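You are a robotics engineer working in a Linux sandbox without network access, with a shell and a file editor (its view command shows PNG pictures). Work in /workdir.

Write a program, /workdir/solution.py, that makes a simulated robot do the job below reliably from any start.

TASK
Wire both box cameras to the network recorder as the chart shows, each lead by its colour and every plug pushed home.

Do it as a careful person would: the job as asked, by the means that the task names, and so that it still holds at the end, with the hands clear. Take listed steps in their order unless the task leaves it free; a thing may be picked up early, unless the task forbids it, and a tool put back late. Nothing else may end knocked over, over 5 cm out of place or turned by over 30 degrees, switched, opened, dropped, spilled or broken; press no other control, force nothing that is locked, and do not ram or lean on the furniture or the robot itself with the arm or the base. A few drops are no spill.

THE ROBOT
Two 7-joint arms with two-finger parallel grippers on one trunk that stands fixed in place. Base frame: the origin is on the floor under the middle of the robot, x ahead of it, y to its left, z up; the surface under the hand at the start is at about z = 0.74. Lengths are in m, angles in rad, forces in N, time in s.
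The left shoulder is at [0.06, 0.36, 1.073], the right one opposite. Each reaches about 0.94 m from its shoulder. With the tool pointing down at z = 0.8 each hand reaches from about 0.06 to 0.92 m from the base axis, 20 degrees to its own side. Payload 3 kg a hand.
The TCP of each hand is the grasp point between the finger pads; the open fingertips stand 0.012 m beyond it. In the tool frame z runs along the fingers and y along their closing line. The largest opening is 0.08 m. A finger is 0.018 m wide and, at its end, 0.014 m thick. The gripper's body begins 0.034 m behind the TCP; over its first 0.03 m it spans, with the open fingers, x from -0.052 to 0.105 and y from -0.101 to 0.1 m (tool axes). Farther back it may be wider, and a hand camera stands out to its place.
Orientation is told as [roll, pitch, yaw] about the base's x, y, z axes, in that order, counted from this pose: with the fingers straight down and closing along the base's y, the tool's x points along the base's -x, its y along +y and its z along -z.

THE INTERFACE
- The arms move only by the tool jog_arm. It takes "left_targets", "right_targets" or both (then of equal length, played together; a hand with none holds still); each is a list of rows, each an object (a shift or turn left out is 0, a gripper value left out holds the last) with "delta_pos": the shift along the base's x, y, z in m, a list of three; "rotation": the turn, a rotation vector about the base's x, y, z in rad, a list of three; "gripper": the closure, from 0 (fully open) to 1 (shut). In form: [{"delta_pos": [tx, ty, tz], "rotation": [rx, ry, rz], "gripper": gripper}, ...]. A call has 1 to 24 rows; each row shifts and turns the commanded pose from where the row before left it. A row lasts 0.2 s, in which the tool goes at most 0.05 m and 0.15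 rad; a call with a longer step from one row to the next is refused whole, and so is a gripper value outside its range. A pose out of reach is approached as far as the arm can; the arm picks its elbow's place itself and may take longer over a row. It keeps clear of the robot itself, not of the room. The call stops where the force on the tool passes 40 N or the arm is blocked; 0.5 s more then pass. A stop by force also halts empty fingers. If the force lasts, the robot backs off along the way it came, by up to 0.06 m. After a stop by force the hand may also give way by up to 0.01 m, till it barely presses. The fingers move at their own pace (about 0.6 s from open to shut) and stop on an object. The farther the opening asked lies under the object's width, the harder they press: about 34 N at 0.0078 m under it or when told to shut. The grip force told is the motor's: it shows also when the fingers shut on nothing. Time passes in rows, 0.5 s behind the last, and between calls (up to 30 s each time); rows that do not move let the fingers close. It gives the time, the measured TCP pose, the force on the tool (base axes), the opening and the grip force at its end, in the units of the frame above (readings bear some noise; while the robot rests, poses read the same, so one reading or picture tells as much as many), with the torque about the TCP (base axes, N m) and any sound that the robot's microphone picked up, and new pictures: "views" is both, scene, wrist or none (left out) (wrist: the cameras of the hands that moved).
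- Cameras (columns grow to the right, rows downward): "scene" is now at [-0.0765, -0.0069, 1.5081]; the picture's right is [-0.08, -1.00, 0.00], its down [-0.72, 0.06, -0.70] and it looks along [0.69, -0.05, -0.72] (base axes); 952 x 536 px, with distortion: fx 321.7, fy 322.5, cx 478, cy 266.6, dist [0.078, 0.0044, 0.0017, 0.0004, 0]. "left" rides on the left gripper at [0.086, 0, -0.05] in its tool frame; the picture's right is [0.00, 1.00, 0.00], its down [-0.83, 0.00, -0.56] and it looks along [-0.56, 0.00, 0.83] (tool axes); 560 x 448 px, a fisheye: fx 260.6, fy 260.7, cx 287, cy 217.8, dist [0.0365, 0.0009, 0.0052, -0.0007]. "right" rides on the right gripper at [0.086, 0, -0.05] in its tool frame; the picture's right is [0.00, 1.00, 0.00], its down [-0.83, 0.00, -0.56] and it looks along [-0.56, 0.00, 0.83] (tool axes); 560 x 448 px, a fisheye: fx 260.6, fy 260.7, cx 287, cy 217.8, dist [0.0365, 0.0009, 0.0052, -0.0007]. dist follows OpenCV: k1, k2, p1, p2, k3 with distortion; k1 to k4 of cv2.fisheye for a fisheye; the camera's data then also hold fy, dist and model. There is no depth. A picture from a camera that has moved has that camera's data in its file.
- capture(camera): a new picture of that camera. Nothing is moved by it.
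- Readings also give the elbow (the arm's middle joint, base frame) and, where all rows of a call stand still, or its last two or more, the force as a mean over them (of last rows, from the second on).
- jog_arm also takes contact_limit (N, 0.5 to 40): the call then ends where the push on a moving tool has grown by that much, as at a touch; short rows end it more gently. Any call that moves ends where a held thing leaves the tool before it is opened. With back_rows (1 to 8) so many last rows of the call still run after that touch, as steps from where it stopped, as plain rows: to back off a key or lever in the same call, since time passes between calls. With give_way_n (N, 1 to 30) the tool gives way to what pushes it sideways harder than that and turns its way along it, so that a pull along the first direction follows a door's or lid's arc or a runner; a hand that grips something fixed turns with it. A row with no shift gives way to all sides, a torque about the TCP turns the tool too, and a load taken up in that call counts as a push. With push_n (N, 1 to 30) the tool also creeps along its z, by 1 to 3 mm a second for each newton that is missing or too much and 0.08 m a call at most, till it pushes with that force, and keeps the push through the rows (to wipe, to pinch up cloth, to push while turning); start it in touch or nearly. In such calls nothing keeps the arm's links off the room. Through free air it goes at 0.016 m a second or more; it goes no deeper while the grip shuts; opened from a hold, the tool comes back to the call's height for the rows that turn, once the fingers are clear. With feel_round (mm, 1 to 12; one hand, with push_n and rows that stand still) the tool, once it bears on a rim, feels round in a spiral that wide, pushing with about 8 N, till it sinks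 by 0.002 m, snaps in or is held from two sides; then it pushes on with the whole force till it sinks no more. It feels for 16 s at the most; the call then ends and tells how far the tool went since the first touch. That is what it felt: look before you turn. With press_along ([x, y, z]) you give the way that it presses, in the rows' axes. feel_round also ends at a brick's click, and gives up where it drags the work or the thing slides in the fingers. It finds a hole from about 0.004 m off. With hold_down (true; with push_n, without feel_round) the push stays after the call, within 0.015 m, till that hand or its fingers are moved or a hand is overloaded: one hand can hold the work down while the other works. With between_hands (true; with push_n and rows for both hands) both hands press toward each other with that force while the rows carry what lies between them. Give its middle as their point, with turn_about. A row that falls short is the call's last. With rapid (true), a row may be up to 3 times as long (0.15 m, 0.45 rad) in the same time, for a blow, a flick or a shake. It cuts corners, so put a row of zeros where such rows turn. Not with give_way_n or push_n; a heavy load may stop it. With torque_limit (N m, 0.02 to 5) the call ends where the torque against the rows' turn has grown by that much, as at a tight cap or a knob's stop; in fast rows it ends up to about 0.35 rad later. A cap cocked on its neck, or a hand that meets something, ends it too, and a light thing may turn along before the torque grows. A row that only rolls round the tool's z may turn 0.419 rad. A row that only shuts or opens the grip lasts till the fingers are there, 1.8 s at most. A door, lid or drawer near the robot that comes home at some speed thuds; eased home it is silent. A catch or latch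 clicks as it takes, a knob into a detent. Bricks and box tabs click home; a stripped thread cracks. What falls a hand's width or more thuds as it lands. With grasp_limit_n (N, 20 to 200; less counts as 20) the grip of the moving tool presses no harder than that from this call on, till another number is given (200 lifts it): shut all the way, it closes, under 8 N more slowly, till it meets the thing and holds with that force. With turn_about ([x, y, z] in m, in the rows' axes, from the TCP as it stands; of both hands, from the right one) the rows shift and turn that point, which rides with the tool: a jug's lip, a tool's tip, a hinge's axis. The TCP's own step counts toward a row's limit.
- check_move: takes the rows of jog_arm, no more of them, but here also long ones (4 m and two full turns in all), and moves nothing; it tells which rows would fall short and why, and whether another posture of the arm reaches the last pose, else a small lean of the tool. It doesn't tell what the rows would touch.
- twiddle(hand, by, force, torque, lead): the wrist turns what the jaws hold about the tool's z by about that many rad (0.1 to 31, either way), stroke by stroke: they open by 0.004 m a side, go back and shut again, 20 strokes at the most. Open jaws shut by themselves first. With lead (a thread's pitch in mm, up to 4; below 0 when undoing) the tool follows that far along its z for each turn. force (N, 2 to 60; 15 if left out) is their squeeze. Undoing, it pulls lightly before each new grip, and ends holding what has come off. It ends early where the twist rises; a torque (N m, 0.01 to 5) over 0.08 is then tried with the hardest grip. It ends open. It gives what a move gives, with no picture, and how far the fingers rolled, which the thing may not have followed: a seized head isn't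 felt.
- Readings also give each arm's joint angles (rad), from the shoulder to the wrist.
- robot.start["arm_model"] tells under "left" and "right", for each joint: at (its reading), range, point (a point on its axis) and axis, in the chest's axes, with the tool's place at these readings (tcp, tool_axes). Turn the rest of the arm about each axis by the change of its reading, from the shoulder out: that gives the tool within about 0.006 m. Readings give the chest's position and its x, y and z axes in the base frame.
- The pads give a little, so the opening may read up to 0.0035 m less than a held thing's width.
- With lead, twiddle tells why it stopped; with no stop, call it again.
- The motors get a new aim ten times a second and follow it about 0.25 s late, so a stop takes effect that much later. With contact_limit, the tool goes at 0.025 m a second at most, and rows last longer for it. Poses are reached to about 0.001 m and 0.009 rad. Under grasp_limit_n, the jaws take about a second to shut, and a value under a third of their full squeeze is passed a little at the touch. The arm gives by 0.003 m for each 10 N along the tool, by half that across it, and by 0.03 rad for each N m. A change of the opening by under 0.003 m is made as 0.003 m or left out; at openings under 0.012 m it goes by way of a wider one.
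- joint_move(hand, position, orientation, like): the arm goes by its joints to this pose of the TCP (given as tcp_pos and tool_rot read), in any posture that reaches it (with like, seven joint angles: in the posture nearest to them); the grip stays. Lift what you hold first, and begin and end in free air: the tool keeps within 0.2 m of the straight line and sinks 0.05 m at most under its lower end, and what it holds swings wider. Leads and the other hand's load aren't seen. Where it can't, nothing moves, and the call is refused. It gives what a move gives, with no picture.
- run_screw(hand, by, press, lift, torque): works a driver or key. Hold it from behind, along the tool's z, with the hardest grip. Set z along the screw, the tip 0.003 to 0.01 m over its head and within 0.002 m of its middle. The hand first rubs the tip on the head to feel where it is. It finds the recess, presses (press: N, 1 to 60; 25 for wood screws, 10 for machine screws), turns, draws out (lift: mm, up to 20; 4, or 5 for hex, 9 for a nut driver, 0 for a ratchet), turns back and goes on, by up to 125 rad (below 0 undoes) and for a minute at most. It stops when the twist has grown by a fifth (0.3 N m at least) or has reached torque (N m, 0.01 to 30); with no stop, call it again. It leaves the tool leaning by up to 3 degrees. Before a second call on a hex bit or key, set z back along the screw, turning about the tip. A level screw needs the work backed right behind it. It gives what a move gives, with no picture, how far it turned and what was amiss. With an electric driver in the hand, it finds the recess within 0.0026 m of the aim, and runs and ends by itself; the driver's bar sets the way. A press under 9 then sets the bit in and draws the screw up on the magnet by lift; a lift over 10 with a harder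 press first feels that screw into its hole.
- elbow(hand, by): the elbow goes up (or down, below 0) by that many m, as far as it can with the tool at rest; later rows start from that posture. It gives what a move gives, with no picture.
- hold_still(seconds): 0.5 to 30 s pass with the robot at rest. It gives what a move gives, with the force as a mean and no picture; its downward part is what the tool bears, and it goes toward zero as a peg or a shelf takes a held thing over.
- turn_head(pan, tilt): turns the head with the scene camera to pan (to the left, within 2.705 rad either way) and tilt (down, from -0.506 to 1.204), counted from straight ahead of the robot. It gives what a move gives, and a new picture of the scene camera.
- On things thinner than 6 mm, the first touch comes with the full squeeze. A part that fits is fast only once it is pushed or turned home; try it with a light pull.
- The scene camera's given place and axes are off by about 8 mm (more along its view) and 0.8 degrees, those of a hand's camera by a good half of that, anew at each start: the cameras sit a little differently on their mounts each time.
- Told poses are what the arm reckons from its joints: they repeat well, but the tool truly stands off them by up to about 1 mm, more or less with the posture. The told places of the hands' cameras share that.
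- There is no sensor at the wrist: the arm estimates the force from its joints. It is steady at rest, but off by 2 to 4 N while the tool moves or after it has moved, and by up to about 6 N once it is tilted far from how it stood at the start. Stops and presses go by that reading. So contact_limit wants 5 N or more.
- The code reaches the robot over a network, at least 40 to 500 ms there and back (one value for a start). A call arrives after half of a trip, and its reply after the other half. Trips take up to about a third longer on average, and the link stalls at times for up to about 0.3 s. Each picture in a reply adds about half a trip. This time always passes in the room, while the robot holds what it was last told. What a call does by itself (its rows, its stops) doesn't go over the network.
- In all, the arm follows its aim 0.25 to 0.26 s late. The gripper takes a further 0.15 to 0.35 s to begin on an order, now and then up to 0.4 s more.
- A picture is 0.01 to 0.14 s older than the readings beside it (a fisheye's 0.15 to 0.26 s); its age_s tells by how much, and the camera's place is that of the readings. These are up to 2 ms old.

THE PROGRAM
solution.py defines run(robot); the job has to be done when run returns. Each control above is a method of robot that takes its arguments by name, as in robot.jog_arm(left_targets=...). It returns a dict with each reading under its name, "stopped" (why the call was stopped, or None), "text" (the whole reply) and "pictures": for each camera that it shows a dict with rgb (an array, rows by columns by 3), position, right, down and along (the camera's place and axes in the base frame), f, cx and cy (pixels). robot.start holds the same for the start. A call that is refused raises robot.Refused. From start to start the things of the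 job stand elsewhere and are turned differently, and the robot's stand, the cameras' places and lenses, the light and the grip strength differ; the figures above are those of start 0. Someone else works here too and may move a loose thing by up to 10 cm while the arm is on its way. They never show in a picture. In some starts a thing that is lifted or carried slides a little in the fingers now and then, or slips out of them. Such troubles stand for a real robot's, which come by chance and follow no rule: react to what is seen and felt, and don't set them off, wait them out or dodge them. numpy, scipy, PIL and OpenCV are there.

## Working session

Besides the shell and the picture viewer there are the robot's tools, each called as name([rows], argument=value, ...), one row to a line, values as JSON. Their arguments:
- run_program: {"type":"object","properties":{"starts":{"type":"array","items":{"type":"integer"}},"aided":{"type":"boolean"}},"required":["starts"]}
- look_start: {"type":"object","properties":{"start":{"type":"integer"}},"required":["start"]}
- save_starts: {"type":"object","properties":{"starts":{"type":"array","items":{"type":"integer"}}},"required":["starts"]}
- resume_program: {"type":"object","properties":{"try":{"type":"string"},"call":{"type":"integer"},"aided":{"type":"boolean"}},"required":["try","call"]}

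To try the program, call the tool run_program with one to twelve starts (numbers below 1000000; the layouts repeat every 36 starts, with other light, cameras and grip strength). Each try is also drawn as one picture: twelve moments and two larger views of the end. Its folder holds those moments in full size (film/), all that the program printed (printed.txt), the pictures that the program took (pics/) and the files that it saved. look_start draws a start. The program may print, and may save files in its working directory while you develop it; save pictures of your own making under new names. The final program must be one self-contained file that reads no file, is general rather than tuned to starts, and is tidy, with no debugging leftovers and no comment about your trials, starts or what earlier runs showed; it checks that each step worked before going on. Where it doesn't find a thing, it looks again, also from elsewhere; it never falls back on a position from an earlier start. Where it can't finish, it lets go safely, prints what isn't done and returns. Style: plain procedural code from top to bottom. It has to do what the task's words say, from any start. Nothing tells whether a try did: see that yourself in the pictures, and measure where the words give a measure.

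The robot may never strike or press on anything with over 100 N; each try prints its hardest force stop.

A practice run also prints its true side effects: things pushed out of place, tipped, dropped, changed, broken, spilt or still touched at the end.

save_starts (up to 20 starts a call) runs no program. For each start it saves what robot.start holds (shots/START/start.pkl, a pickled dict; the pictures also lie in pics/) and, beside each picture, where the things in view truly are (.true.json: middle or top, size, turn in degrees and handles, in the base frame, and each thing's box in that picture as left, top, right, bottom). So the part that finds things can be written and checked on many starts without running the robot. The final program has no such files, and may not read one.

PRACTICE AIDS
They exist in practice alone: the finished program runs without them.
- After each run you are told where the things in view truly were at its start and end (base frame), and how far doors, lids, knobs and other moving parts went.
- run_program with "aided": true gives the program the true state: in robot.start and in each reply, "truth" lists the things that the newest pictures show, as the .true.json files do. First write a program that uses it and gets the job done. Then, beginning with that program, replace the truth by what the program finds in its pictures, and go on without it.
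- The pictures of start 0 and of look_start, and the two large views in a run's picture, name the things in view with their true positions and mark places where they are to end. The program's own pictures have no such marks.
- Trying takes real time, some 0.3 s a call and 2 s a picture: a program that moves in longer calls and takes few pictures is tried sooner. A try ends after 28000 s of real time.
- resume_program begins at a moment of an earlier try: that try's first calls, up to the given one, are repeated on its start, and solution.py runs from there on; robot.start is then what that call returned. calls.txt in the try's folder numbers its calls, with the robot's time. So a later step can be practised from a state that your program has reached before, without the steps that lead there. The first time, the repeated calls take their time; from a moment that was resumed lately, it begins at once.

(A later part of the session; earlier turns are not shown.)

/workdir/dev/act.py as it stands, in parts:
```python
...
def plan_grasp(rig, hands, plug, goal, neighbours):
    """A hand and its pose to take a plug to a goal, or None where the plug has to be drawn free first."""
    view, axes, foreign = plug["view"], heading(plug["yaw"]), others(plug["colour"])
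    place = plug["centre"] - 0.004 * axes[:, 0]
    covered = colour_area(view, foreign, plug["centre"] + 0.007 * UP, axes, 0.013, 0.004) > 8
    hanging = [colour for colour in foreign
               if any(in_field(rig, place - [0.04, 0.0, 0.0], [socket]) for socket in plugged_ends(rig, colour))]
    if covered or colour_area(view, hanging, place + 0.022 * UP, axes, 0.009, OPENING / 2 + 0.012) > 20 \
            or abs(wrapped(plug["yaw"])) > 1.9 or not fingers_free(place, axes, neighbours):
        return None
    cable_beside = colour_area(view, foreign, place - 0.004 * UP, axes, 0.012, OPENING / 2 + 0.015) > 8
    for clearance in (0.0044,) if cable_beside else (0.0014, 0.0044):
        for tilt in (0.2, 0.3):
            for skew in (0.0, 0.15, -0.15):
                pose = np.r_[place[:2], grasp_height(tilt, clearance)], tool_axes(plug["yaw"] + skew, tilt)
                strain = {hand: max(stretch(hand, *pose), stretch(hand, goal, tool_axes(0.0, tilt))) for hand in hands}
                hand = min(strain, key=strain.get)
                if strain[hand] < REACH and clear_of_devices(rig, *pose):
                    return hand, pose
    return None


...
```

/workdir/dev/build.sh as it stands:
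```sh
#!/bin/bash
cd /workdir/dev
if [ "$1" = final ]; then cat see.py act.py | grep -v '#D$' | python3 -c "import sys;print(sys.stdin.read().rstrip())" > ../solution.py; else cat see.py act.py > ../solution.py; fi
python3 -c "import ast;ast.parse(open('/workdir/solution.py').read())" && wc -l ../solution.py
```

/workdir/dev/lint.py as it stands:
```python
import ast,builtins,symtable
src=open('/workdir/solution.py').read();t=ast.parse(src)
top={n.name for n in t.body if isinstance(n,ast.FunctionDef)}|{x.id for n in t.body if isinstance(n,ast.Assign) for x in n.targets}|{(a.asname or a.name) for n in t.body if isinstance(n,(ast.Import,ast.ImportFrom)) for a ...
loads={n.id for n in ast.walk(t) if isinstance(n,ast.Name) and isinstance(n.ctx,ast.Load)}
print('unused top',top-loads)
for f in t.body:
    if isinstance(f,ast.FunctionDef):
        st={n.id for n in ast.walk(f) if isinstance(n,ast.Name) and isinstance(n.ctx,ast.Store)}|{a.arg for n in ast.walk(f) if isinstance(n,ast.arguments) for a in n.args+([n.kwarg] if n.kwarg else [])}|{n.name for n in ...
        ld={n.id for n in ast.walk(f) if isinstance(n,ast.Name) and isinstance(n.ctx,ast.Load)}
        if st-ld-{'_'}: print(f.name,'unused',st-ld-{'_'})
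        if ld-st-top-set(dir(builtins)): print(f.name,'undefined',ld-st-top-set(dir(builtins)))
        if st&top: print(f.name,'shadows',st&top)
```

run_program(starts=[556004,557347,558675,559993,561326,562670,564008,565332,566674,568001,569327,570664])

```text
start 556004: the program ran to its end; ended at 335 s after 182 calls; force stops 0; side effects: none; picture: runs/037_start556004/film.png
truly, at the start (base frame, m): blue network lead middle [0.578, 0.223, 0.742]; blue network plug middle [0.726, 0.344, 0.746], turned -99.0 degrees; blue network plug middle [0.681, 0.063, 0.746], turned -99.0 degrees; red power lead middle [0.521, 0.069, 0.744]; red power plug middle [0.584, 0.161, 0.747], turned -78.0 degrees; red power plug middle [0.616, 0.007, 0.746], turned -80.0 degrees; yellow network lead middle [0.561, -0.137, 0.742]; yellow network plug middle [0.644, -0.308, 0.746], turned -106.0 degrees; yellow network plug middle [0.724, -0.035, 0.746], turned -105.0 degrees; green power lead middle [0.61, -0.158, 0.743]; green power plug middle [0.662, -0.257, 0.746], turned -109.0 degrees; green power plug middle [0.712, -0.11, 0.746], turned -109.0 degrees; sensor cradle middle [0.678, -0.469, 0.749], turned -80.0 degrees; sensor block middle [0.588, -0.469, 0.75], turned -98.0 degrees; camera board middle [0.778, -0.474, 0.756], turned -90.0 degrees
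truly, at the end (base frame, m): blue network lead middle [0.651, 0.161, 0.754]; blue network plug middle [0.766, 0.332, 0.78], turned -90.0 degrees; blue network plug middle [0.767, -0.013, 0.78], turned -90.0 degrees; red power lead middle [0.685, 0.213, 0.77]; red power plug middle [0.765, 0.29, 0.78], turned -90.0 degrees; red power plug middle [0.765, 0.136, 0.78], turned -90.0 degrees; yellow network lead middle [0.665, -0.113, 0.755]; yellow network plug middle [0.767, -0.31, 0.78], turned -90.0 degrees; yellow network plug middle [0.766, 0.086, 0.78], turned -90.0 degrees; green power lead middle [0.685, -0.191, 0.769]; green power plug middle [0.765, -0.268, 0.78], turned -90.0 degrees; green power plug middle [0.765, -0.114, 0.78], turned -90.0 degrees; sensor block middle [0.588, -0.469, 0.75], turned -98.0 degrees; sensor cradle middle [0.678, -0.469, 0.749], turned -80.0 degrees; camera board middle [0.778, -0.474, 0.756], turned -90.0 degrees; dome base middle [0.64, -0.598, 0.756], turned -65.0 degrees
Both cameras are wired.

start 557347: the program ran to its end; ended at 372 s after 185 calls; force stops 0; side effects: none; picture: runs/037_start557347/film.png
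truly, at the start (base frame, m): blue network lead middle [0.54, 0.191, 0.742]; blue network plug middle [0.655, 0.343, 0.746], turned -86.0 degrees; blue network plug middle [0.677, 0.059, 0.746], turned -86.0 degrees; red power lead middle [0.55, 0.197, 0.743]; red power plug middle [0.63, 0.276, 0.746], turned -89.0 degrees; red power plug middle [0.632, 0.12, 0.746], turned -89.0 degrees; yellow network lead middle [0.554, -0.171, 0.742]; yellow network plug middle [0.672, -0.321, 0.746], turned -94.0 degrees; yellow network plug middle [0.689, -0.037, 0.746], turned -94.0 degrees; green power lead middle [0.594, -0.117, 0.743]; green power plug middle [0.704, -0.14, 0.746], turned -58.0 degrees; green power plug middle [0.622, -0.008, 0.747], turned -58.0 degrees; sensor block middle [0.588, -0.469, 0.75], turned -98.0 degrees; sensor cradle middle [0.678, -0.469, 0.749], turned -80.0 degrees
truly, at the end (base frame, m): blue network lead middle [0.651, 0.161, 0.753]; blue network plug middle [0.766, 0.332, 0.779], turned -90.0 degrees; blue network plug middle [0.767, -0.013, 0.78], turned -90.0 degrees; red power lead middle [0.685, 0.213, 0.768]; red power plug middle [0.765, 0.29, 0.78], turned -90.0 degrees; red power plug middle [0.765, 0.136, 0.78], turned -90.0 degrees; yellow network lead middle [0.665, -0.112, 0.755]; yellow network plug middle [0.767, -0.31, 0.78], turned -90.0 degrees; yellow network plug middle [0.767, 0.086, 0.78], turned -90.0 degrees; green power lead middle [0.685, -0.191, 0.768]; green power plug middle [0.765, -0.268, 0.78], turned -90.0 degrees; green power plug middle [0.765, -0.114, 0.78], turned -90.0 degrees; sensor block middle [0.588, -0.469, 0.75], turned -98.0 degrees; sensor cradle middle [0.678, -0.469, 0.749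], turned -80.0 degrees; camera board middle [0.778, -0.474, 0.756], turned -90.0 degrees; dome base middle [0.64, -0.598, 0.756], turned -65.0 degrees
Both cameras are wired.

start 558675: the program ran to its end; ended at 304 s after 174 calls; force stops 0; side effects: none; picture: runs/037_start558675/film.png
truly, at the start (base frame, m): blue network lead middle [0.606, 0.098, 0.742]; blue network plug middle [0.756, 0.216, 0.746], turned -100.0 degrees; blue network plug middle [0.706, -0.065, 0.746], turned -100.0 degrees; red power lead middle [0.614, 0.061, 0.743]; red power plug middle [0.693, 0.141, 0.746], turned -89.0 degrees; red power plug middle [0.697, -0.014, 0.746], turned -89.0 degrees; yellow network lead middle [0.563, -0.335, 0.742]; yellow network plug middle [0.735, -0.418, 0.746], turned -67.0 degrees; yellow network plug middle [0.626, -0.154, 0.746], turned -68.0 degrees; green power lead middle [0.628, -0.268, 0.743]; green power plug middle [0.711, -0.343, 0.746], turned -89.0 degrees; green power plug middle [0.707, -0.188, 0.746], turned -89.0 degrees; sensor block middle [0.588, -0.569, 0.75], turned -98.0 degrees; sensor cradle middle [0.678, -0.569, 0.749], turned -80.0 degrees; camera board middle [0.778, -0.574, 0.756], turned -90.0 degrees
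truly, at the end (base frame, m): blue network lead middle [0.651, 0.061, 0.754]; blue network plug middle [0.766, 0.232, 0.78], turned -90.0 degrees; blue network plug middle [0.766, -0.114, 0.78], turned -90.0 degrees; red power lead middle [0.685, 0.113, 0.769]; red power plug middle [0.765, 0.19, 0.78], turned -90.0 degrees; red power plug middle [0.765, 0.036, 0.78], turned -90.0 degrees; yellow network lead middle [0.665, -0.212, 0.755]; yellow network plug middle [0.766, -0.41, 0.78], turned -90.0 degrees; yellow network plug middle [0.767, -0.014, 0.78], turned -90.0 degrees; green power lead middle [0.685, -0.291, 0.769]; green power plug middle [0.765, -0.368, 0.78], turned -90.0 degrees; green power plug middle [0.765, -0.214, 0.78], turned -90.0 degrees; sensor block middle [0.588, -0.569, 0.75], turned -98.0 degrees; sensor cradle middle [0.678, -0.569, 0.749], turned -80.0 degrees
Both cameras are wired.

start 559993: the program ran to its end; ended at 315 s after 164 calls; force stops 0; side effects: none; picture: runs/037_start559993/film.png
truly, at the start (base frame, m): blue network lead middle [0.596, 0.188, 0.742]; blue network plug middle [0.724, 0.33, 0.746], turned -90.0 degrees; blue network plug middle [0.724, 0.045, 0.746], turned -90.0 degrees; red power lead middle [0.591, 0.168, 0.743]; red power plug middle [0.683, 0.23, 0.746], turned -101.0 degrees; red power plug middle [0.656, 0.077, 0.746], turned -99.0 degrees; yellow network lead middle [0.52, -0.222, 0.742]; yellow network plug middle [0.681, -0.324, 0.746], turned -74.0 degrees; yellow network plug middle [0.602, -0.05, 0.746], turned -74.0 degrees; green power lead middle [0.608, -0.144, 0.743]; green power plug middle [0.695, -0.214, 0.746], turned -85.0 degrees; green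 power plug middle [0.682, -0.06, 0.746], turned -85.0 degrees; sensor block middle [0.588, -0.469, 0.75], turned -98.0 degrees; sensor cradle middle [0.678, -0.469, 0.749], turned -80.0 degrees
truly, at the end (base frame, m): blue network lead middle [0.652, 0.161, 0.754]; blue network plug middle [0.766, 0.332, 0.78], turned -90.0 degrees; blue network plug middle [0.767, -0.013, 0.78], turned -90.0 degrees; red power lead middle [0.685, 0.213, 0.769]; red power plug middle [0.765, 0.29, 0.78], turned -90.0 degrees; red power plug middle [0.765, 0.136, 0.78], turned -90.0 degrees; yellow network lead middle [0.665, -0.112, 0.755]; yellow network plug middle [0.767, -0.31, 0.78], turned -90.0 degrees; yellow network plug middle [0.766, 0.086, 0.78], turned -90.0 degrees; green power lead middle [0.685, -0.191, 0.768]; green power plug middle [0.765, -0.268, 0.78], turned -90.0 degrees; green power plug middle [0.765, -0.114, 0.78], turned -90.0 degrees; sensor block middle [0.588, -0.469, 0.75], turned -98.0 degrees; sensor cradle middle [0.678, -0.469, 0.749], turned -80.0 degrees; camera board middle [0.778, -0.474, 0.756], turned -90.0 degrees; dome base middle [0.64, -0.598, 0.756], turned -65.0 degrees
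Both cameras are wired.

start 561326: the program ran to its end; ended at 338 s after 192 calls; force stops 0; side effects: none; picture: runs/037_start561326/film.png
truly, at the start (base frame, m): blue network lead middle [0.572, 0.22, 0.742]; blue network plug middle [0.695, 0.365, 0.746], turned -88.0 degrees; blue network plug middle [0.703, 0.081, 0.746], turned -89.0 degrees; red power lead middle [0.645, 0.267, 0.743]; red power plug middle [0.747, 0.315, 0.746], turned -109.0 degrees; red power plug middle [0.697, 0.168, 0.746], turned -109.0 degrees; yellow network lead middle [0.54, -0.091, 0.742]; yellow network plug middle [0.594, -0.274, 0.746], turned -115.0 degrees; yellow network plug middle [0.716, -0.017, 0.746], turned -115.0 degrees; green power lead middle [0.558, -0.101, 0.743]; green power plug middle [0.589, -0.209, 0.746], turned -120.0 degrees; green power plug middle [0.667, -0.075, 0.746], turned -120.0 degrees; sensor block middle [0.588, -0.469, 0.75], turned -98.0 degrees; sensor cradle middle [0.678, -0.469, 0.749], turned -80.0 degrees
truly, at the end (base frame, m): blue network lead middle [0.652, 0.161, 0.754]; blue network plug middle [0.766, 0.332, 0.78], turned -90.0 degrees; blue network plug middle [0.767, -0.014, 0.78], turned -90.0 degrees; red power lead middle [0.685, 0.213, 0.769]; red power plug middle [0.765, 0.29, 0.78], turned -90.0 degrees; red power plug middle [0.765, 0.136, 0.78], turned -90.0 degrees; yellow network lead middle [0.665, -0.112, 0.755]; yellow network plug middle [0.767, -0.31, 0.78], turned -90.0 degrees; yellow network plug middle [0.766, 0.086, 0.78], turned -90.0 degrees; green power lead middle [0.685, -0.191, 0.77]; green power plug middle [0.765, -0.268, 0.78], turned -90.0 degrees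; green power plug middle [0.765, -0.114, 0.781], turned -90.0 degrees; sensor block middle [0.588, -0.469, 0.75], turned -98.0 degrees; sensor cradle middle [0.678, -0.469, 0.749], turned -80.0 degrees; camera board middle [0.778, -0.474, 0.756], turned -90.0 degrees; dome base middle [0.64, -0.598, 0.756], turned -65.0 degrees
Both cameras are wired.

start 562670: the program ran to its end; ended at 401 s after 210 calls; force stops 0; side effects: none; picture: runs/037_start562670/film.png
truly, at the start (base frame, m): blue network lead middle [0.605, 0.211, 0.742]; blue network plug middle [0.747, 0.336, 0.746], turned -94.0 degrees; blue network plug middle [0.712, 0.054, 0.746], turned -98.0 degrees; red power lead middle [0.592, 0.215, 0.745]; red power plug middle [0.674, 0.282, 0.746], turned -97.0 degrees; red power plug middle [0.672, 0.141, 0.746], turned -89.0 degrees; yellow network lead middle [0.562, -0.131, 0.742]; yellow network plug middle [0.64, -0.306, 0.746], turned -108.0 degrees; yellow network plug middle [0.727, -0.035, 0.746], turned -108.0 degrees; green power lead middle [0.55, -0.038, 0.744]; green power plug middle [0.622, -0.123, 0.746], turned -95.0 degrees; green power plug middle [0.637, 0.032, 0.746], turned -96.0 degrees; sensor block middle [0.588, -0.469, 0.75], turned -98.0 degrees; sensor cradle middle [0.678, -0.469, 0.749], turned -80.0 degrees
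truly, at the end (base frame, m): blue network lead middle [0.652, 0.161, 0.754]; blue network plug middle [0.766, 0.332, 0.78], turned -90.0 degrees; blue network plug middle [0.766, -0.013, 0.78], turned -90.0 degrees; red power lead middle [0.684, 0.212, 0.771]; red power plug middle [0.765, 0.29, 0.78], turned -89.0 degrees; red power plug middle [0.764, 0.136, 0.781], turned -89.0 degrees; yellow network lead middle [0.665, -0.112, 0.755]; yellow network plug middle [0.767, -0.309, 0.78], turned -90.0 degrees; yellow network plug middle [0.766, 0.086, 0.78], turned -90.0 degrees; green power lead middle [0.685, -0.19, 0.767]; green power plug middle [0.765, -0.268, 0.78], turned -90.0 degrees; green power plug middle [0.765, -0.114, 0.78], turned -90.0 degrees; sensor block middle [0.588, -0.469, 0.75], turned -98.0 degrees; sensor cradle middle [0.678, -0.469, 0.749], turned -80.0 degrees; camera board middle [0.778, -0.474, 0.756], turned -90.0 degrees; dome base middle [0.64, -0.598, 0.756], turned -65.0 degrees
Both cameras are wired.

start 564008: the program ran to its end; ended at 304 s after 164 calls; force stops 0; side effects: none; picture: runs/037_start564008/film.png
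truly, at the start (base frame, m): blue network lead middle [0.535, 0.251, 0.742]; blue network plug middle [0.697, 0.351, 0.746], turned -107.0 degrees; blue network plug middle [0.615, 0.078, 0.746], turned -107.0 degrees; red power lead middle [0.605, 0.247, 0.743]; red power plug middle [0.705, 0.296, 0.746], turned -108.0 degrees; red power plug middle [0.658, 0.148, 0.746], turned -108.0 degrees; yellow network lead middle [0.549, -0.216, 0.742]; yellow network plug middle [0.678, -0.357, 0.746], turned -89.0 degrees; yellow network plug middle [0.675, -0.072, 0.746], turned -89.0 degrees; green power lead middle [0.627, -0.191, 0.743]; green power plug middle [0.685, -0.286, 0.746], turned -105.0 degrees; green power plug middle [0.725, -0.137, 0.746], turned -105.0 degrees; sensor block middle [0.588, -0.469, 0.75], turned -98.0 degrees; sensor cradle middle [0.678, -0.469, 0.749], turned -80.0 degrees
truly, at the end (base frame, m): blue network lead middle [0.651, 0.161, 0.753]; blue network plug middle [0.766, 0.332, 0.78], turned -90.0 degrees; blue network plug middle [0.766, -0.013, 0.78], turned -90.0 degrees; red power lead middle [0.685, 0.213, 0.769]; red power plug middle [0.765, 0.29, 0.78], turned -90.0 degrees; red power plug middle [0.765, 0.136, 0.78], turned -90.0 degrees; yellow network lead middle [0.665, -0.112, 0.755]; yellow network plug middle [0.767, -0.31, 0.78], turned -90.0 degrees; yellow network plug middle [0.766, 0.086, 0.78], turned -90.0 degrees; green power lead middle [0.685, -0.191, 0.768]; green power plug middle [0.765, -0.268, 0.78], turned -90.0 degrees; green power plug middle [0.765, -0.114, 0.78], turned -90.0 degrees; sensor block middle [0.588, -0.469, 0.75], turned -98.0 degrees; sensor cradle middle [0.678, -0.469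, 0.749], turned -80.0 degrees; camera board middle [0.778, -0.474, 0.756], turned -90.0 degrees; dome base middle [0.64, -0.598, 0.756], turned -65.0 degrees
Both cameras are wired.

start 565332: the program ran to its end; ended at 341 s after 184 calls; force stops 0; side effects: none; picture: runs/037_start565332/film.png
truly, at the start (base frame, m): blue network lead middle [0.519, 0.244, 0.742]; blue network plug middle [0.688, 0.333, 0.746], turned -110.0 degrees; blue network plug middle [0.588, 0.067, 0.746], turned -111.0 degrees; red power lead middle [0.602, 0.164, 0.743]; red power plug middle [0.672, 0.252, 0.746], turned -83.0 degrees; red power plug middle [0.692, 0.098, 0.746], turned -83.0 degrees; yellow network lead middle [0.483, -0.141, 0.743]; yellow network plug middle [0.58, -0.302, 0.746], turned -105.0 degrees; yellow network plug middle [0.655, -0.027, 0.746], turned -105.0 degrees; green power lead middle [0.531, -0.102, 0.743]; green power plug middle [0.641, -0.121, 0.746], turned -56.0 degrees; green power plug middle [0.554, 0.008, 0.746], turned -56.0 degrees; sensor block middle [0.588, -0.469, 0.75], turned -98.0 degrees; sensor cradle middle [0.678, -0.469, 0.749], turned -80.0 degrees
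truly, at the end (base frame, m): blue network lead middle [0.651, 0.161, 0.754]; blue network plug middle [0.766, 0.332, 0.78], turned -90.0 degrees; blue network plug middle [0.767, -0.013, 0.78], turned -90.0 degrees; red power lead middle [0.685, 0.213, 0.769]; red power plug middle [0.765, 0.29, 0.78], turned -90.0 degrees; red power plug middle [0.765, 0.136, 0.78], turned -90.0 degrees; yellow network lead middle [0.658, -0.116, 0.756]; yellow network plug middle [0.767, -0.309, 0.78], turned -90.0 degrees; yellow network plug middle [0.766, 0.086, 0.78], turned -90.0 degrees; green power lead middle [0.685, -0.191, 0.768]; green power plug middle [0.765, -0.268, 0.78], turned -90.0 degrees; green power plug middle [0.765, -0.114, 0.78], turned -90.0 degrees; sensor block middle [0.588, -0.469, 0.75], turned -98.0 degrees; sensor cradle middle [0.678, -0.469, 0.749], turned -80.0 degrees; camera board middle [0.778, -0.474, 0.756], turned -90.0 degrees; dome base middle [0.64, -0.598, 0.756], turned -65.0 degrees
Both cameras are wired.

start 566674: the program ran to its end; ended at 438 s after 239 calls; force stops 0; side effects: none; picture: runs/037_start566674/film.png
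truly, at the start (base frame, m): blue network lead middle [0.557, 0.125, 0.743]; blue network plug middle [0.724, 0.22, 0.746], turned -108.0 degrees; blue network plug middle [0.63, -0.052, 0.747], turned -108.0 degrees; red power lead middle [0.619, -0.034, 0.743]; red power plug middle [0.651, 0.073, 0.746], turned -61.0 degrees; red power plug middle [0.727, -0.062, 0.746], turned -60.0 degrees; yellow network lead middle [0.545, -0.338, 0.743]; yellow network plug middle [0.705, -0.428, 0.746], turned -69.0 degrees; yellow network plug middle [0.627, -0.16, 0.747], turned -69.0 degrees; green power lead middle [0.576, -0.162, 0.743]; green power plug middle [0.629, -0.26, 0.746], turned -107.0 degrees; green power plug middle [0.676, -0.111, 0.746], turned -107.0 degrees; sensor block middle [0.588, -0.569, 0.75], turned -98.0 degrees; sensor cradle middle [0.678, -0.569, 0.749], turned -80.0 degrees; camera board middle [0.778, -0.574, 0.756], turned -90.0 degrees; dome base middle [0.64, -0.698, 0.756], turned -65.0 degrees
truly, at the end (base frame, m): blue network lead middle [0.651, 0.061, 0.754]; blue network plug middle [0.766, 0.232, 0.78], turned -90.0 degrees; blue network plug middle [0.767, -0.113, 0.78], turned -90.0 degrees; red power lead middle [0.685, 0.113, 0.77]; red power plug middle [0.764, 0.19, 0.781], turned -90.0 degrees; red power plug middle [0.765, 0.036, 0.78], turned -90.0 degrees; yellow network lead middle [0.665, -0.212, 0.755]; yellow network plug middle [0.767, -0.409, 0.78], turned -90.0 degrees; yellow network plug middle [0.766, -0.013, 0.78], turned -90.0 degrees; green power lead middle [0.685, -0.29, 0.77]; green power plug middle [0.765, -0.368, 0.78], turned -90.0 degrees; green power plug middle [0.764, -0.214, 0.781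], turned -90.0 degrees; sensor block middle [0.588, -0.569, 0.75], turned -98.0 degrees; sensor cradle middle [0.678, -0.569, 0.749], turned -80.0 degrees
Both cameras are wired.

start 568001: the program ran to its end; ended at 305 s after 168 calls; force stops 0; side effects: none; picture: runs/037_start568001/film.png
truly, at the start (base frame, m): blue network lead middle [0.505, 0.116, 0.742]; blue network plug middle [0.599, 0.282, 0.746], turned -78.0 degrees; blue network plug middle [0.659, 0.004, 0.746], turned -78.0 degrees; red power lead middle [0.6, 0.14, 0.743]; red power plug middle [0.653, 0.238, 0.746], turned -72.0 degrees; red power plug middle [0.7, 0.091, 0.746], turned -72.0 degrees; yellow network lead middle [0.517, -0.259, 0.743]; yellow network plug middle [0.663, -0.381, 0.746], turned -81.0 degrees; yellow network plug middle [0.622, -0.099, 0.746], turned -82.0 degrees; green power lead middle [0.512, -0.141, 0.743]; green power plug middle [0.595, -0.215, 0.746], turned -86.0 degrees; green power plug middle [0.589, -0.056, 0.746], turned -85.0 degrees; sensor block middle [0.588, -0.519, 0.75], turned -98.0 degrees; sensor cradle middle [0.678, -0.519, 0.749], turned -80.0 degrees
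truly, at the end (base frame, m): blue network lead middle [0.651, 0.111, 0.754]; blue network plug middle [0.766, 0.282, 0.78], turned -90.0 degrees; blue network plug middle [0.767, -0.063, 0.78], turned -90.0 degrees; red power lead middle [0.685, 0.163, 0.77]; red power plug middle [0.764, 0.24, 0.78], turned -90.0 degrees; red power plug middle [0.765, 0.086, 0.78], turned -90.0 degrees; yellow network lead middle [0.665, -0.162, 0.755]; yellow network plug middle [0.767, -0.36, 0.78], turned -90.0 degrees; yellow network plug middle [0.767, 0.037, 0.78], turned -90.0 degrees; green power lead middle [0.689, -0.239, 0.759]; green power plug middle [0.765, -0.318, 0.78], turned -89.0 degrees; green power plug middle [0.765, -0.164, 0.78], turned -90.0 degrees; sensor block middle [0.588, -0.519, 0.75], turned -98.0 degrees; sensor cradle middle [0.678, -0.519, 0.749], turned -80.0 degrees; camera board middle [0.778, -0.524, 0.756], turned -90.0 degrees
Both cameras are wired.

start 569327: the program ran to its end; ended at 392 s after 212 calls; force stops 0; side effects: none; picture: runs/037_start569327/film.png
truly, at the start (base frame, m): blue network lead middle [0.522, 0.158, 0.742]; blue network plug middle [0.619, 0.325, 0.746], turned -76.0 degrees; blue network plug middle [0.674, 0.041, 0.746], turned -79.0 degrees; red power lead middle [0.655, 0.263, 0.743]; red power plug middle [0.749, 0.324, 0.746], turned -101.0 degrees; red power plug middle [0.719, 0.171, 0.746], turned -101.0 degrees; yellow network lead middle [0.563, -0.148, 0.742]; yellow network plug middle [0.686, -0.294, 0.746], turned -91.0 degrees; yellow network plug middle [0.693, -0.009, 0.746], turned -91.0 degrees; green power lead middle [0.632, -0.215, 0.743]; green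 power plug middle [0.743, -0.233, 0.746], turned -55.0 degrees; green power plug middle [0.655, -0.105, 0.746], turned -55.0 degrees; sensor block middle [0.588, -0.469, 0.75], turned -98.0 degrees; sensor cradle middle [0.678, -0.469, 0.749], turned -80.0 degrees
truly, at the end (base frame, m): blue network lead middle [0.651, 0.161, 0.754]; blue network plug middle [0.766, 0.332, 0.78], turned -90.0 degrees; blue network plug middle [0.767, -0.013, 0.78], turned -90.0 degrees; red power lead middle [0.685, 0.213, 0.768]; red power plug middle [0.765, 0.29, 0.78], turned -90.0 degrees; red power plug middle [0.765, 0.136, 0.78], turned -90.0 degrees; yellow network lead middle [0.665, -0.112, 0.755]; yellow network plug middle [0.767, -0.309, 0.78], turned -90.0 degrees; yellow network plug middle [0.766, 0.086, 0.78], turned -90.0 degrees; green power lead middle [0.685, -0.191, 0.769]; green power plug middle [0.765, -0.268, 0.78], turned -90.0 degrees; green power plug middle [0.765, -0.114, 0.78], turned -90.0 degrees; sensor block middle [0.588, -0.469, 0.75], turned -98.0 degrees; sensor cradle middle [0.678, -0.469, 0.749], turned -80.0 degrees; camera board middle [0.778, -0.474, 0.756], turned -90.0 degrees; dome base middle [0.64, -0.598, 0.756], turned -65.0 degrees
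Both cameras are wired.

start 570664: the program ran to its end; ended at 337 s after 165 calls; force stops 0; side effects: none; picture: runs/037_start570664/film.png
truly, at the start (base frame, m): blue network lead middle [0.523, 0.137, 0.742]; blue network plug middle [0.565, 0.324, 0.746], turned -61.0 degrees; blue network plug middle [0.701, 0.074, 0.746], turned -61.0 degrees; red power lead middle [0.621, 0.109, 0.744]; red power plug middle [0.709, 0.18, 0.746], turned -96.0 degrees; red power plug middle [0.689, 0.01, 0.747], turned -107.0 degrees; yellow network lead middle [0.529, -0.233, 0.742]; yellow network plug middle [0.697, -0.324, 0.746], turned -70.0 degrees; yellow network plug middle [0.6, -0.056, 0.746], turned -70.0 degrees; green power lead middle [0.636, -0.12, 0.743]; green power plug middle [0.693, -0.216, 0.746], turned -106.0 degrees; green power plug middle [0.735, -0.067, 0.746], turned -106.0 degrees; sensor block middle [0.588, -0.469, 0.75], turned -98.0 degrees; sensor cradle middle [0.678, -0.469, 0.749], turned -80.0 degrees; camera board middle [0.778, -0.474, 0.756], turned -90.0 degrees; dome base middle [0.64, -0.598, 0.756], turned -65.0 degrees
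truly, at the end (base frame, m): blue network lead middle [0.652, 0.161, 0.754]; blue network plug middle [0.766, 0.332, 0.78], turned -90.0 degrees; blue network plug middle [0.767, -0.013, 0.78], turned -90.0 degrees; red power lead middle [0.685, 0.214, 0.769]; red power plug middle [0.765, 0.29, 0.78], turned -90.0 degrees; red power plug middle [0.765, 0.136, 0.78], turned -90.0 degrees; yellow network lead middle [0.665, -0.112, 0.755]; yellow network plug middle [0.767, -0.31, 0.78], turned -90.0 degrees; yellow network plug middle [0.766, 0.086, 0.78], turned -90.0 degrees; green power lead middle [0.685, -0.191, 0.769]; green power plug middle [0.765, -0.268, 0.78], turned -89.0 degrees; green power plug middle [0.765, -0.114, 0.78], turned -90.0 degrees; sensor block middle [0.588, -0.469, 0.75], turned -98.0 degrees; sensor cradle middle [0.678, -0.469, 0.749], turned -80.0 degrees; camera board middle [0.778, -0.474, 0.756], turned -90.0 degrees; dome base middle [0.64, -0.598, 0.756], turned -65.0 degrees
Both cameras are wired.
```

```bash
cd /workdir/dev; python3 summ.py 037; python3 - <<'E'
import glob,numpy as np
A=[];B=[]
for f in glob.glob('/workdir/runs/037_start*/log.txt'):
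    L=open(f).read().split('\n')
    for i,l in enumerate(L):
        w=l.split()
        if w[:1]==['lowering']: A.append([float(w[2]),float(w[3])])
        if w[:1]==['lowered']: B.append([float(w[2]),float(w[3])])
A=np.array(A);B=np.array(B);print(len(A))
for n,x in (('before-3',A[:,0]-3),('after',B[:,0]),('dF',B[:,1]-A[:,1])): print(n,np.round(np.percentile(x,[0,2,10,50,90,98,100]),2))
E
```

```text
start556004  Gc.+ Gr.+ Rr.+ Rc.+ Yc.+ Bc.+ Br(aside y) Br.+ Yr.+ | insp (-0.7, 0.3, 8) | 281.3 Both cameras are wired.
start557347  Rr.+ Rc.+ Gc.+ Gr.+ Yc.+ Bc.+ Br(aside y) Br.+ Yr.+ | insp (-1.3, 0.1, 8) | 311.0 Both cameras are wired.
start558675  Gr.+ Gc.+ Rr(aside b-none).+ Rc(aside b-none).+ Yc.+ Bc(draw) Bc.+ Br.+ Yr.+ | insp (-1.6, -0.2, 8) | 255.8 Both cameras are wired.
start559993  Gr.+ Gc.+ Rr.+ Rc.+ Bc.+ Br.+ Yc.+ Yr.+ | insp (-2.5, -0.6, 8) | 258.9 Both cameras are wired.
start561326  Rc(draw) Rc.+ Rr.+ Gr.+ Gc.+ Bc.+ Yc.+ Br(aside y) Br.+ Yr.+ | insp (-2.0, -0.7, 8) | 286.9 Both cameras are wired.
start562670  Rr.+ Rc.+ Gr.+ Gc.+ Yc.+ Bc(draw) Bc.+ Br(aside y) Br.+ Yr.+ againT | insp (-1.2, 1.5, 16) | 313.3 Both cameras are wired.
start564008  Gc.+ Gr.+ Rr.+ Rc.+ Yc.+ Bc.+ Br.+ Yr.+ | insp (-1.6, 0.4, 8) | 249.3 Both cameras are wired.
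start565332  Rr.+ Rc.+ Gr.+ Gc.+ Yc.+ Bc.+ Br.+ Yr(draw) Yr.+[short] | insp (-1.3, -0.1, 8) | 282.1 Both cameras are wired.
start566674  Gr(aside y) Gr(aside y) Gr.+ Gc.+ Rr(aside b) Rr(aside b) Rr.+ Rc.+ Bc.+ Br.+ Yc.+ Yr.+ | insp (-1.4, -0.3, 8) | 383.2 Both cameras are wired.
start568001  Rc.+ Rr.+ Gr.+ Gc.+ Yc.+ Bc.+ Br.+ Yr.+ | insp (-0.9, 0.2, 8) | 251.9 Both cameras are wired.
start569327  Rc(draw) Rc.+ Rr.+ Gr(aside y) Gr.+ Gc.+ Bc.+ Yc.+ Br(aside y) Br.+ Yr.+ | insp (-1.4, 0.5, 8) | 337.4 Both cameras are wired.
start570664  Gr.+ Gc.+ Rr.+ Rc.+ Bc.+ Br.+ Yc.+ Yr.+ | insp (-1.5, -0.3, 8) | 278.7 Both cameras are wired.
121
before-3 [-1.5  -1.22 -0.8  -0.1   0.6   1.1   1.3 ]
after [-0.9 -0.8 -0.5  0.1  0.6  0.9  1. ]
dF [-2.4  -1.62 -1.   -0.1   0.7   1.7   2.3 ]
```

```bash
cd /workdir/runs; grep -n -B14 -A6 "short" 037_start565332/log.txt | cut -c1-220; grep -n -B12 -A10 "again" 037_start562670/log.txt | cut -c1-200; grep -A22 "job.*red" 037_start562670/log.txt | cut -c1-200 | head -46
```

```text
107-job 154 282.1 yellow [ 0.602 -0.163  0.746] -0.43 ('recorder', 'CH 1') (0, True, 0, 0) set()
108-    near [ 0.6033 -0.1612  0.7464] -0.42 0.89
109-    lowering left 2.6 -0.7
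110-    lowered left -0.1 -1.0
111-    grasp [ 0.5997 -0.1595  0.7549] [ 0.   -0.22 -0.43] 0.0143 35.2
112-    hold [-0.4  0.   0.8] [-0.001  0.006 -0.   ] [0.85 0.85 0.85 0.85]
113-    hole [0.  0.6 0.4]
114-    entered [-3.   3.5 -0.3] [-0.1  0.2 -0.8]
115-    pushed 26 1.0 True [0.6, -1.9, -0.6]
116-    press 1.1 [-1.9, -0.9, 2.3]
117-    press 1.0 [-7.9, 0.1, 3.8]
118-    press 0.9 [-10.9, 0.5, 4.7]
119-    press 0.8 [-17.0, 1.3, 6.0]
120-  inserted True
121:      short left [0.7614 0.0871 0.7872] [0.7673     0.08719851 0.7872    ]
122-survey 8 []
123-  inspect ('white camera', 'NET') -0.7 [0.78 0.78]
124-  inspect ('white camera', '12V') -0.9 [0.82 0.82]
125-  inspect ('recorder', 'CH 3') -1.3 [0.86 0.86]
126-  inspect ('recorder', 'CH 1') -0.1 [0.82 0.82]
127-  inspect ('recorder', '12V A') -0.4 [0.85 0.85]
128-  inspect ('white camera', 'NET') -1.2 [0.89 0.89]
129-  inspect ('white camera', '12V') -1.0 [0.83 0.83]
130-  inspect ('recorder', 'CH 3') 0.0 [0.82 0.82]
131-  inspect ('recorder', 'CH 1') 0.3 [0.78 0.78]
132-  inspect ('recorder', '12V A') -0.0 [0.86 0.86]
133-  inspect ('recorder', '12V B') 1.5 [0.81 0.82]
134-  inspect ('grey camera', 'NET') -0.1 [0.88 0.88]
135-  inspect ('grey camera', '12V') 0.5 [0.86 0.86]
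136-    pushed 26 1.2 False [-5.4, -2.7, 2.7]
137-    pushed 32 1.1 False [-4.8, -1.5, 1.8]
138-    press 1.2 [-8.2, -3.4, 3.7]
139-    press 1.1 [-14.6, -4.7, 5.1]
140:  again ('recorder', '12V B') True
141-survey 8 []
142-  inspect ('white camera', 'NET') -1.0 [0.86 0.86]
143-  inspect ('white camera', '12V') -0.7 [0.85 0.85]
144-  inspect ('recorder', 'CH 3') -0.2 [0.83 0.83]
145-  inspect ('recorder', 'CH 1') 0.3 [0.82 0.82]
146-  inspect ('recorder', '12V A') -0.2 [0.86 0.86]
147-  inspect ('recorder', '12V B') 0.9 [0.79 0.76]
148-  inspect ('grey camera', 'NET') -0.9 [0.88 0.88]
149-  inspect ('grey camera', '12V') -0.4 [0.83 0.83]
job 9 32.2 red [0.672 0.141 0.746] 0.02 ('recorder', '12V A') (0, False, 0, np.float64(0.02563897945642321)) set()
    near [0.672  0.1412 0.7464] 0.0 0.85
    lowering left 2.8 2.0
    lowered left 0.1 2.1
    grasp [0.668  0.1412 0.7549] [ 0.  -0.2  0. ] 0.0122 37.9
    hold [ 1.  -0.3 -0.6] [ 0.    -0.062 -0.021] [0.79 0.79 0.79 0.79]
    hole [ 0.  -0.5  0.2]
    entered [ 0.5  1.3 -0. ] [ 0.7 -0.3  0. ]
    pushed 26 0.2 True [-6.6, -0.2, 1.0]
    press 0.2 [-9.9, 0.1, 2.0]
    press 0.2 [-16.5, 0.7, 3.6]
  inserted True
survey 1 [('blue', [0.711, 0.055], -0.17, 0.9), ('blue', [0.746, 0.337], 0.03, 0.79), ('yellow', [0.725, -0.035], -0.3, 0.89), ('yellow', [0.638, -0.306], -0.32, 0.83), ('red', [0.678, 0.284], 0.26, 0
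job 28 65.1 red [0.678 0.284 0.746] 0.26 ('white camera', '12V') (0, False, 0, 0) set()
    near [0.6775 0.2846 0.7464] 0.23 0.85
    lowering left 2.9 1.0
    lowered left -0.7 1.0
    grasp [0.6736 0.2837 0.7549] [-0.   -0.21  0.24] 0.0122 37.7
    hold [ 1.3 -0.3 -0.6] [-0.001 -0.017 -0.015] [0.72 0.72 0.74 0.69]
    hole [0.  0.3 0.1]
    entered [-0.2 -0.4  0.5] [ 0.2  0.2 -0.7]
    pushed 26 -0.9 True [-5.4, -0.9, 1.7]
    press -1.0 [-9.7, -1.0, 3.0]
    press -1.0 [-15.5, -1.1, 4.3]
  inserted True
survey 2 [('blue', [0.711, 0.054], -0.16, 0.9), ('blue', [0.745, 0.337], 0.04, 0.78), ('yellow', [0.638, -0.306], -0.32, 0.86), ('yellow', [0.725, -0.035], -0.31, 0.75), ('green', [0.638, 0.032], -0.1
job 46 95.3 green [0.638 0.032 0.746] -0.1 ('recorder', '12V B') (0, False, 0, np.float64(0.10144849029769004)) set()
    near [0.6371 0.0316 0.7464] -0.1 0.83
    lowering right 2.7 2.3
    lowered right -0.3 1.0
    grasp [0.6331 0.032  0.7549] [ 0.01 -0.2  -0.1 ] 0.0122 38.3
    hold [ 1.6 -0.1 -0.6] [ 0.002 -0.001 -0.006] [0.74 0.74 0.75 0.78]
    hole [ 0.  -0.5 -0.4]
    entered [-0.2  0.7 -0. ] [ 0.1 -0.8  0. ]
    pushed 26 0.2 True [-3.6, -1.1, 1.6]
    press 0.1 [-8.6, -1.4, 2.0]
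```

```bash
cd /workdir/dev; sed -i 's/else (0.0014, 0.0044):/else (0.002, 0.0044):/' act.py; ./build.sh final; python3 lint.py; awk '{ if (length($0)>124) print FILENAME": "FNR": "length($0) }' ../solution.py; diff final_031.py ../solution.py; grep -c "dbg\|#D" ../solution.py; cp ../solution.py final_038.py
python3 - <<'E'
import glob,random
used={int(d.split('start')[-1]) for d in glob.glob('/workdir/runs/*_start*')}
random.seed(38); L=list(range(36)); random.shuffle(L)
S=[36*(21000+41*k)+l for k,l in enumerate(L)]
assert not used&set(S)
print(S[:12]);print(S[12:24]);print(S[24:])
E
```

```text
1140 ../solution.py
unused top {'run'}
517,518c517,520
<     """Opens or shuts the fingers and gives the width at which they stand."""
<     shift_hand(rig, hand, np.zeros(3), opening=opening)
---
>     """Opens or shuts the fingers, anew where a stop halts them, and gives the width at which they stand."""
>     for _ in range(2):
>         if shift_hand(rig, hand, np.zeros(3), opening=opening):
>             break
534c536
<         move(rig, {hand: (place, axes)}, step=0.0011, contact_limit=8)
---
>         shift_hand(rig, hand, (place[2] - told_pose(rig, hand)[0][2]) * UP, step=0.0011, contact_limit=8)
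716c718
<     for clearance in (0.0044,) if cable_beside else (0.0014, 0.0044):
---
>     for clearance in (0.0044,) if cable_beside else (0.002, 0.0044):
0
[756032, 757492, 758976, 760458, 761917, 763415, 764856, 766335, 767841, 769286, 770777, 772256]
[773746, 775219, 776693, 778147, 779628, 781107, 782577, 784069, 785528, 787006, 788500, 789966]
[791429, 792921, 794395, 795853, 797339, 798818, 800302, 801779, 803236, 804714, 806211, 807686]
```

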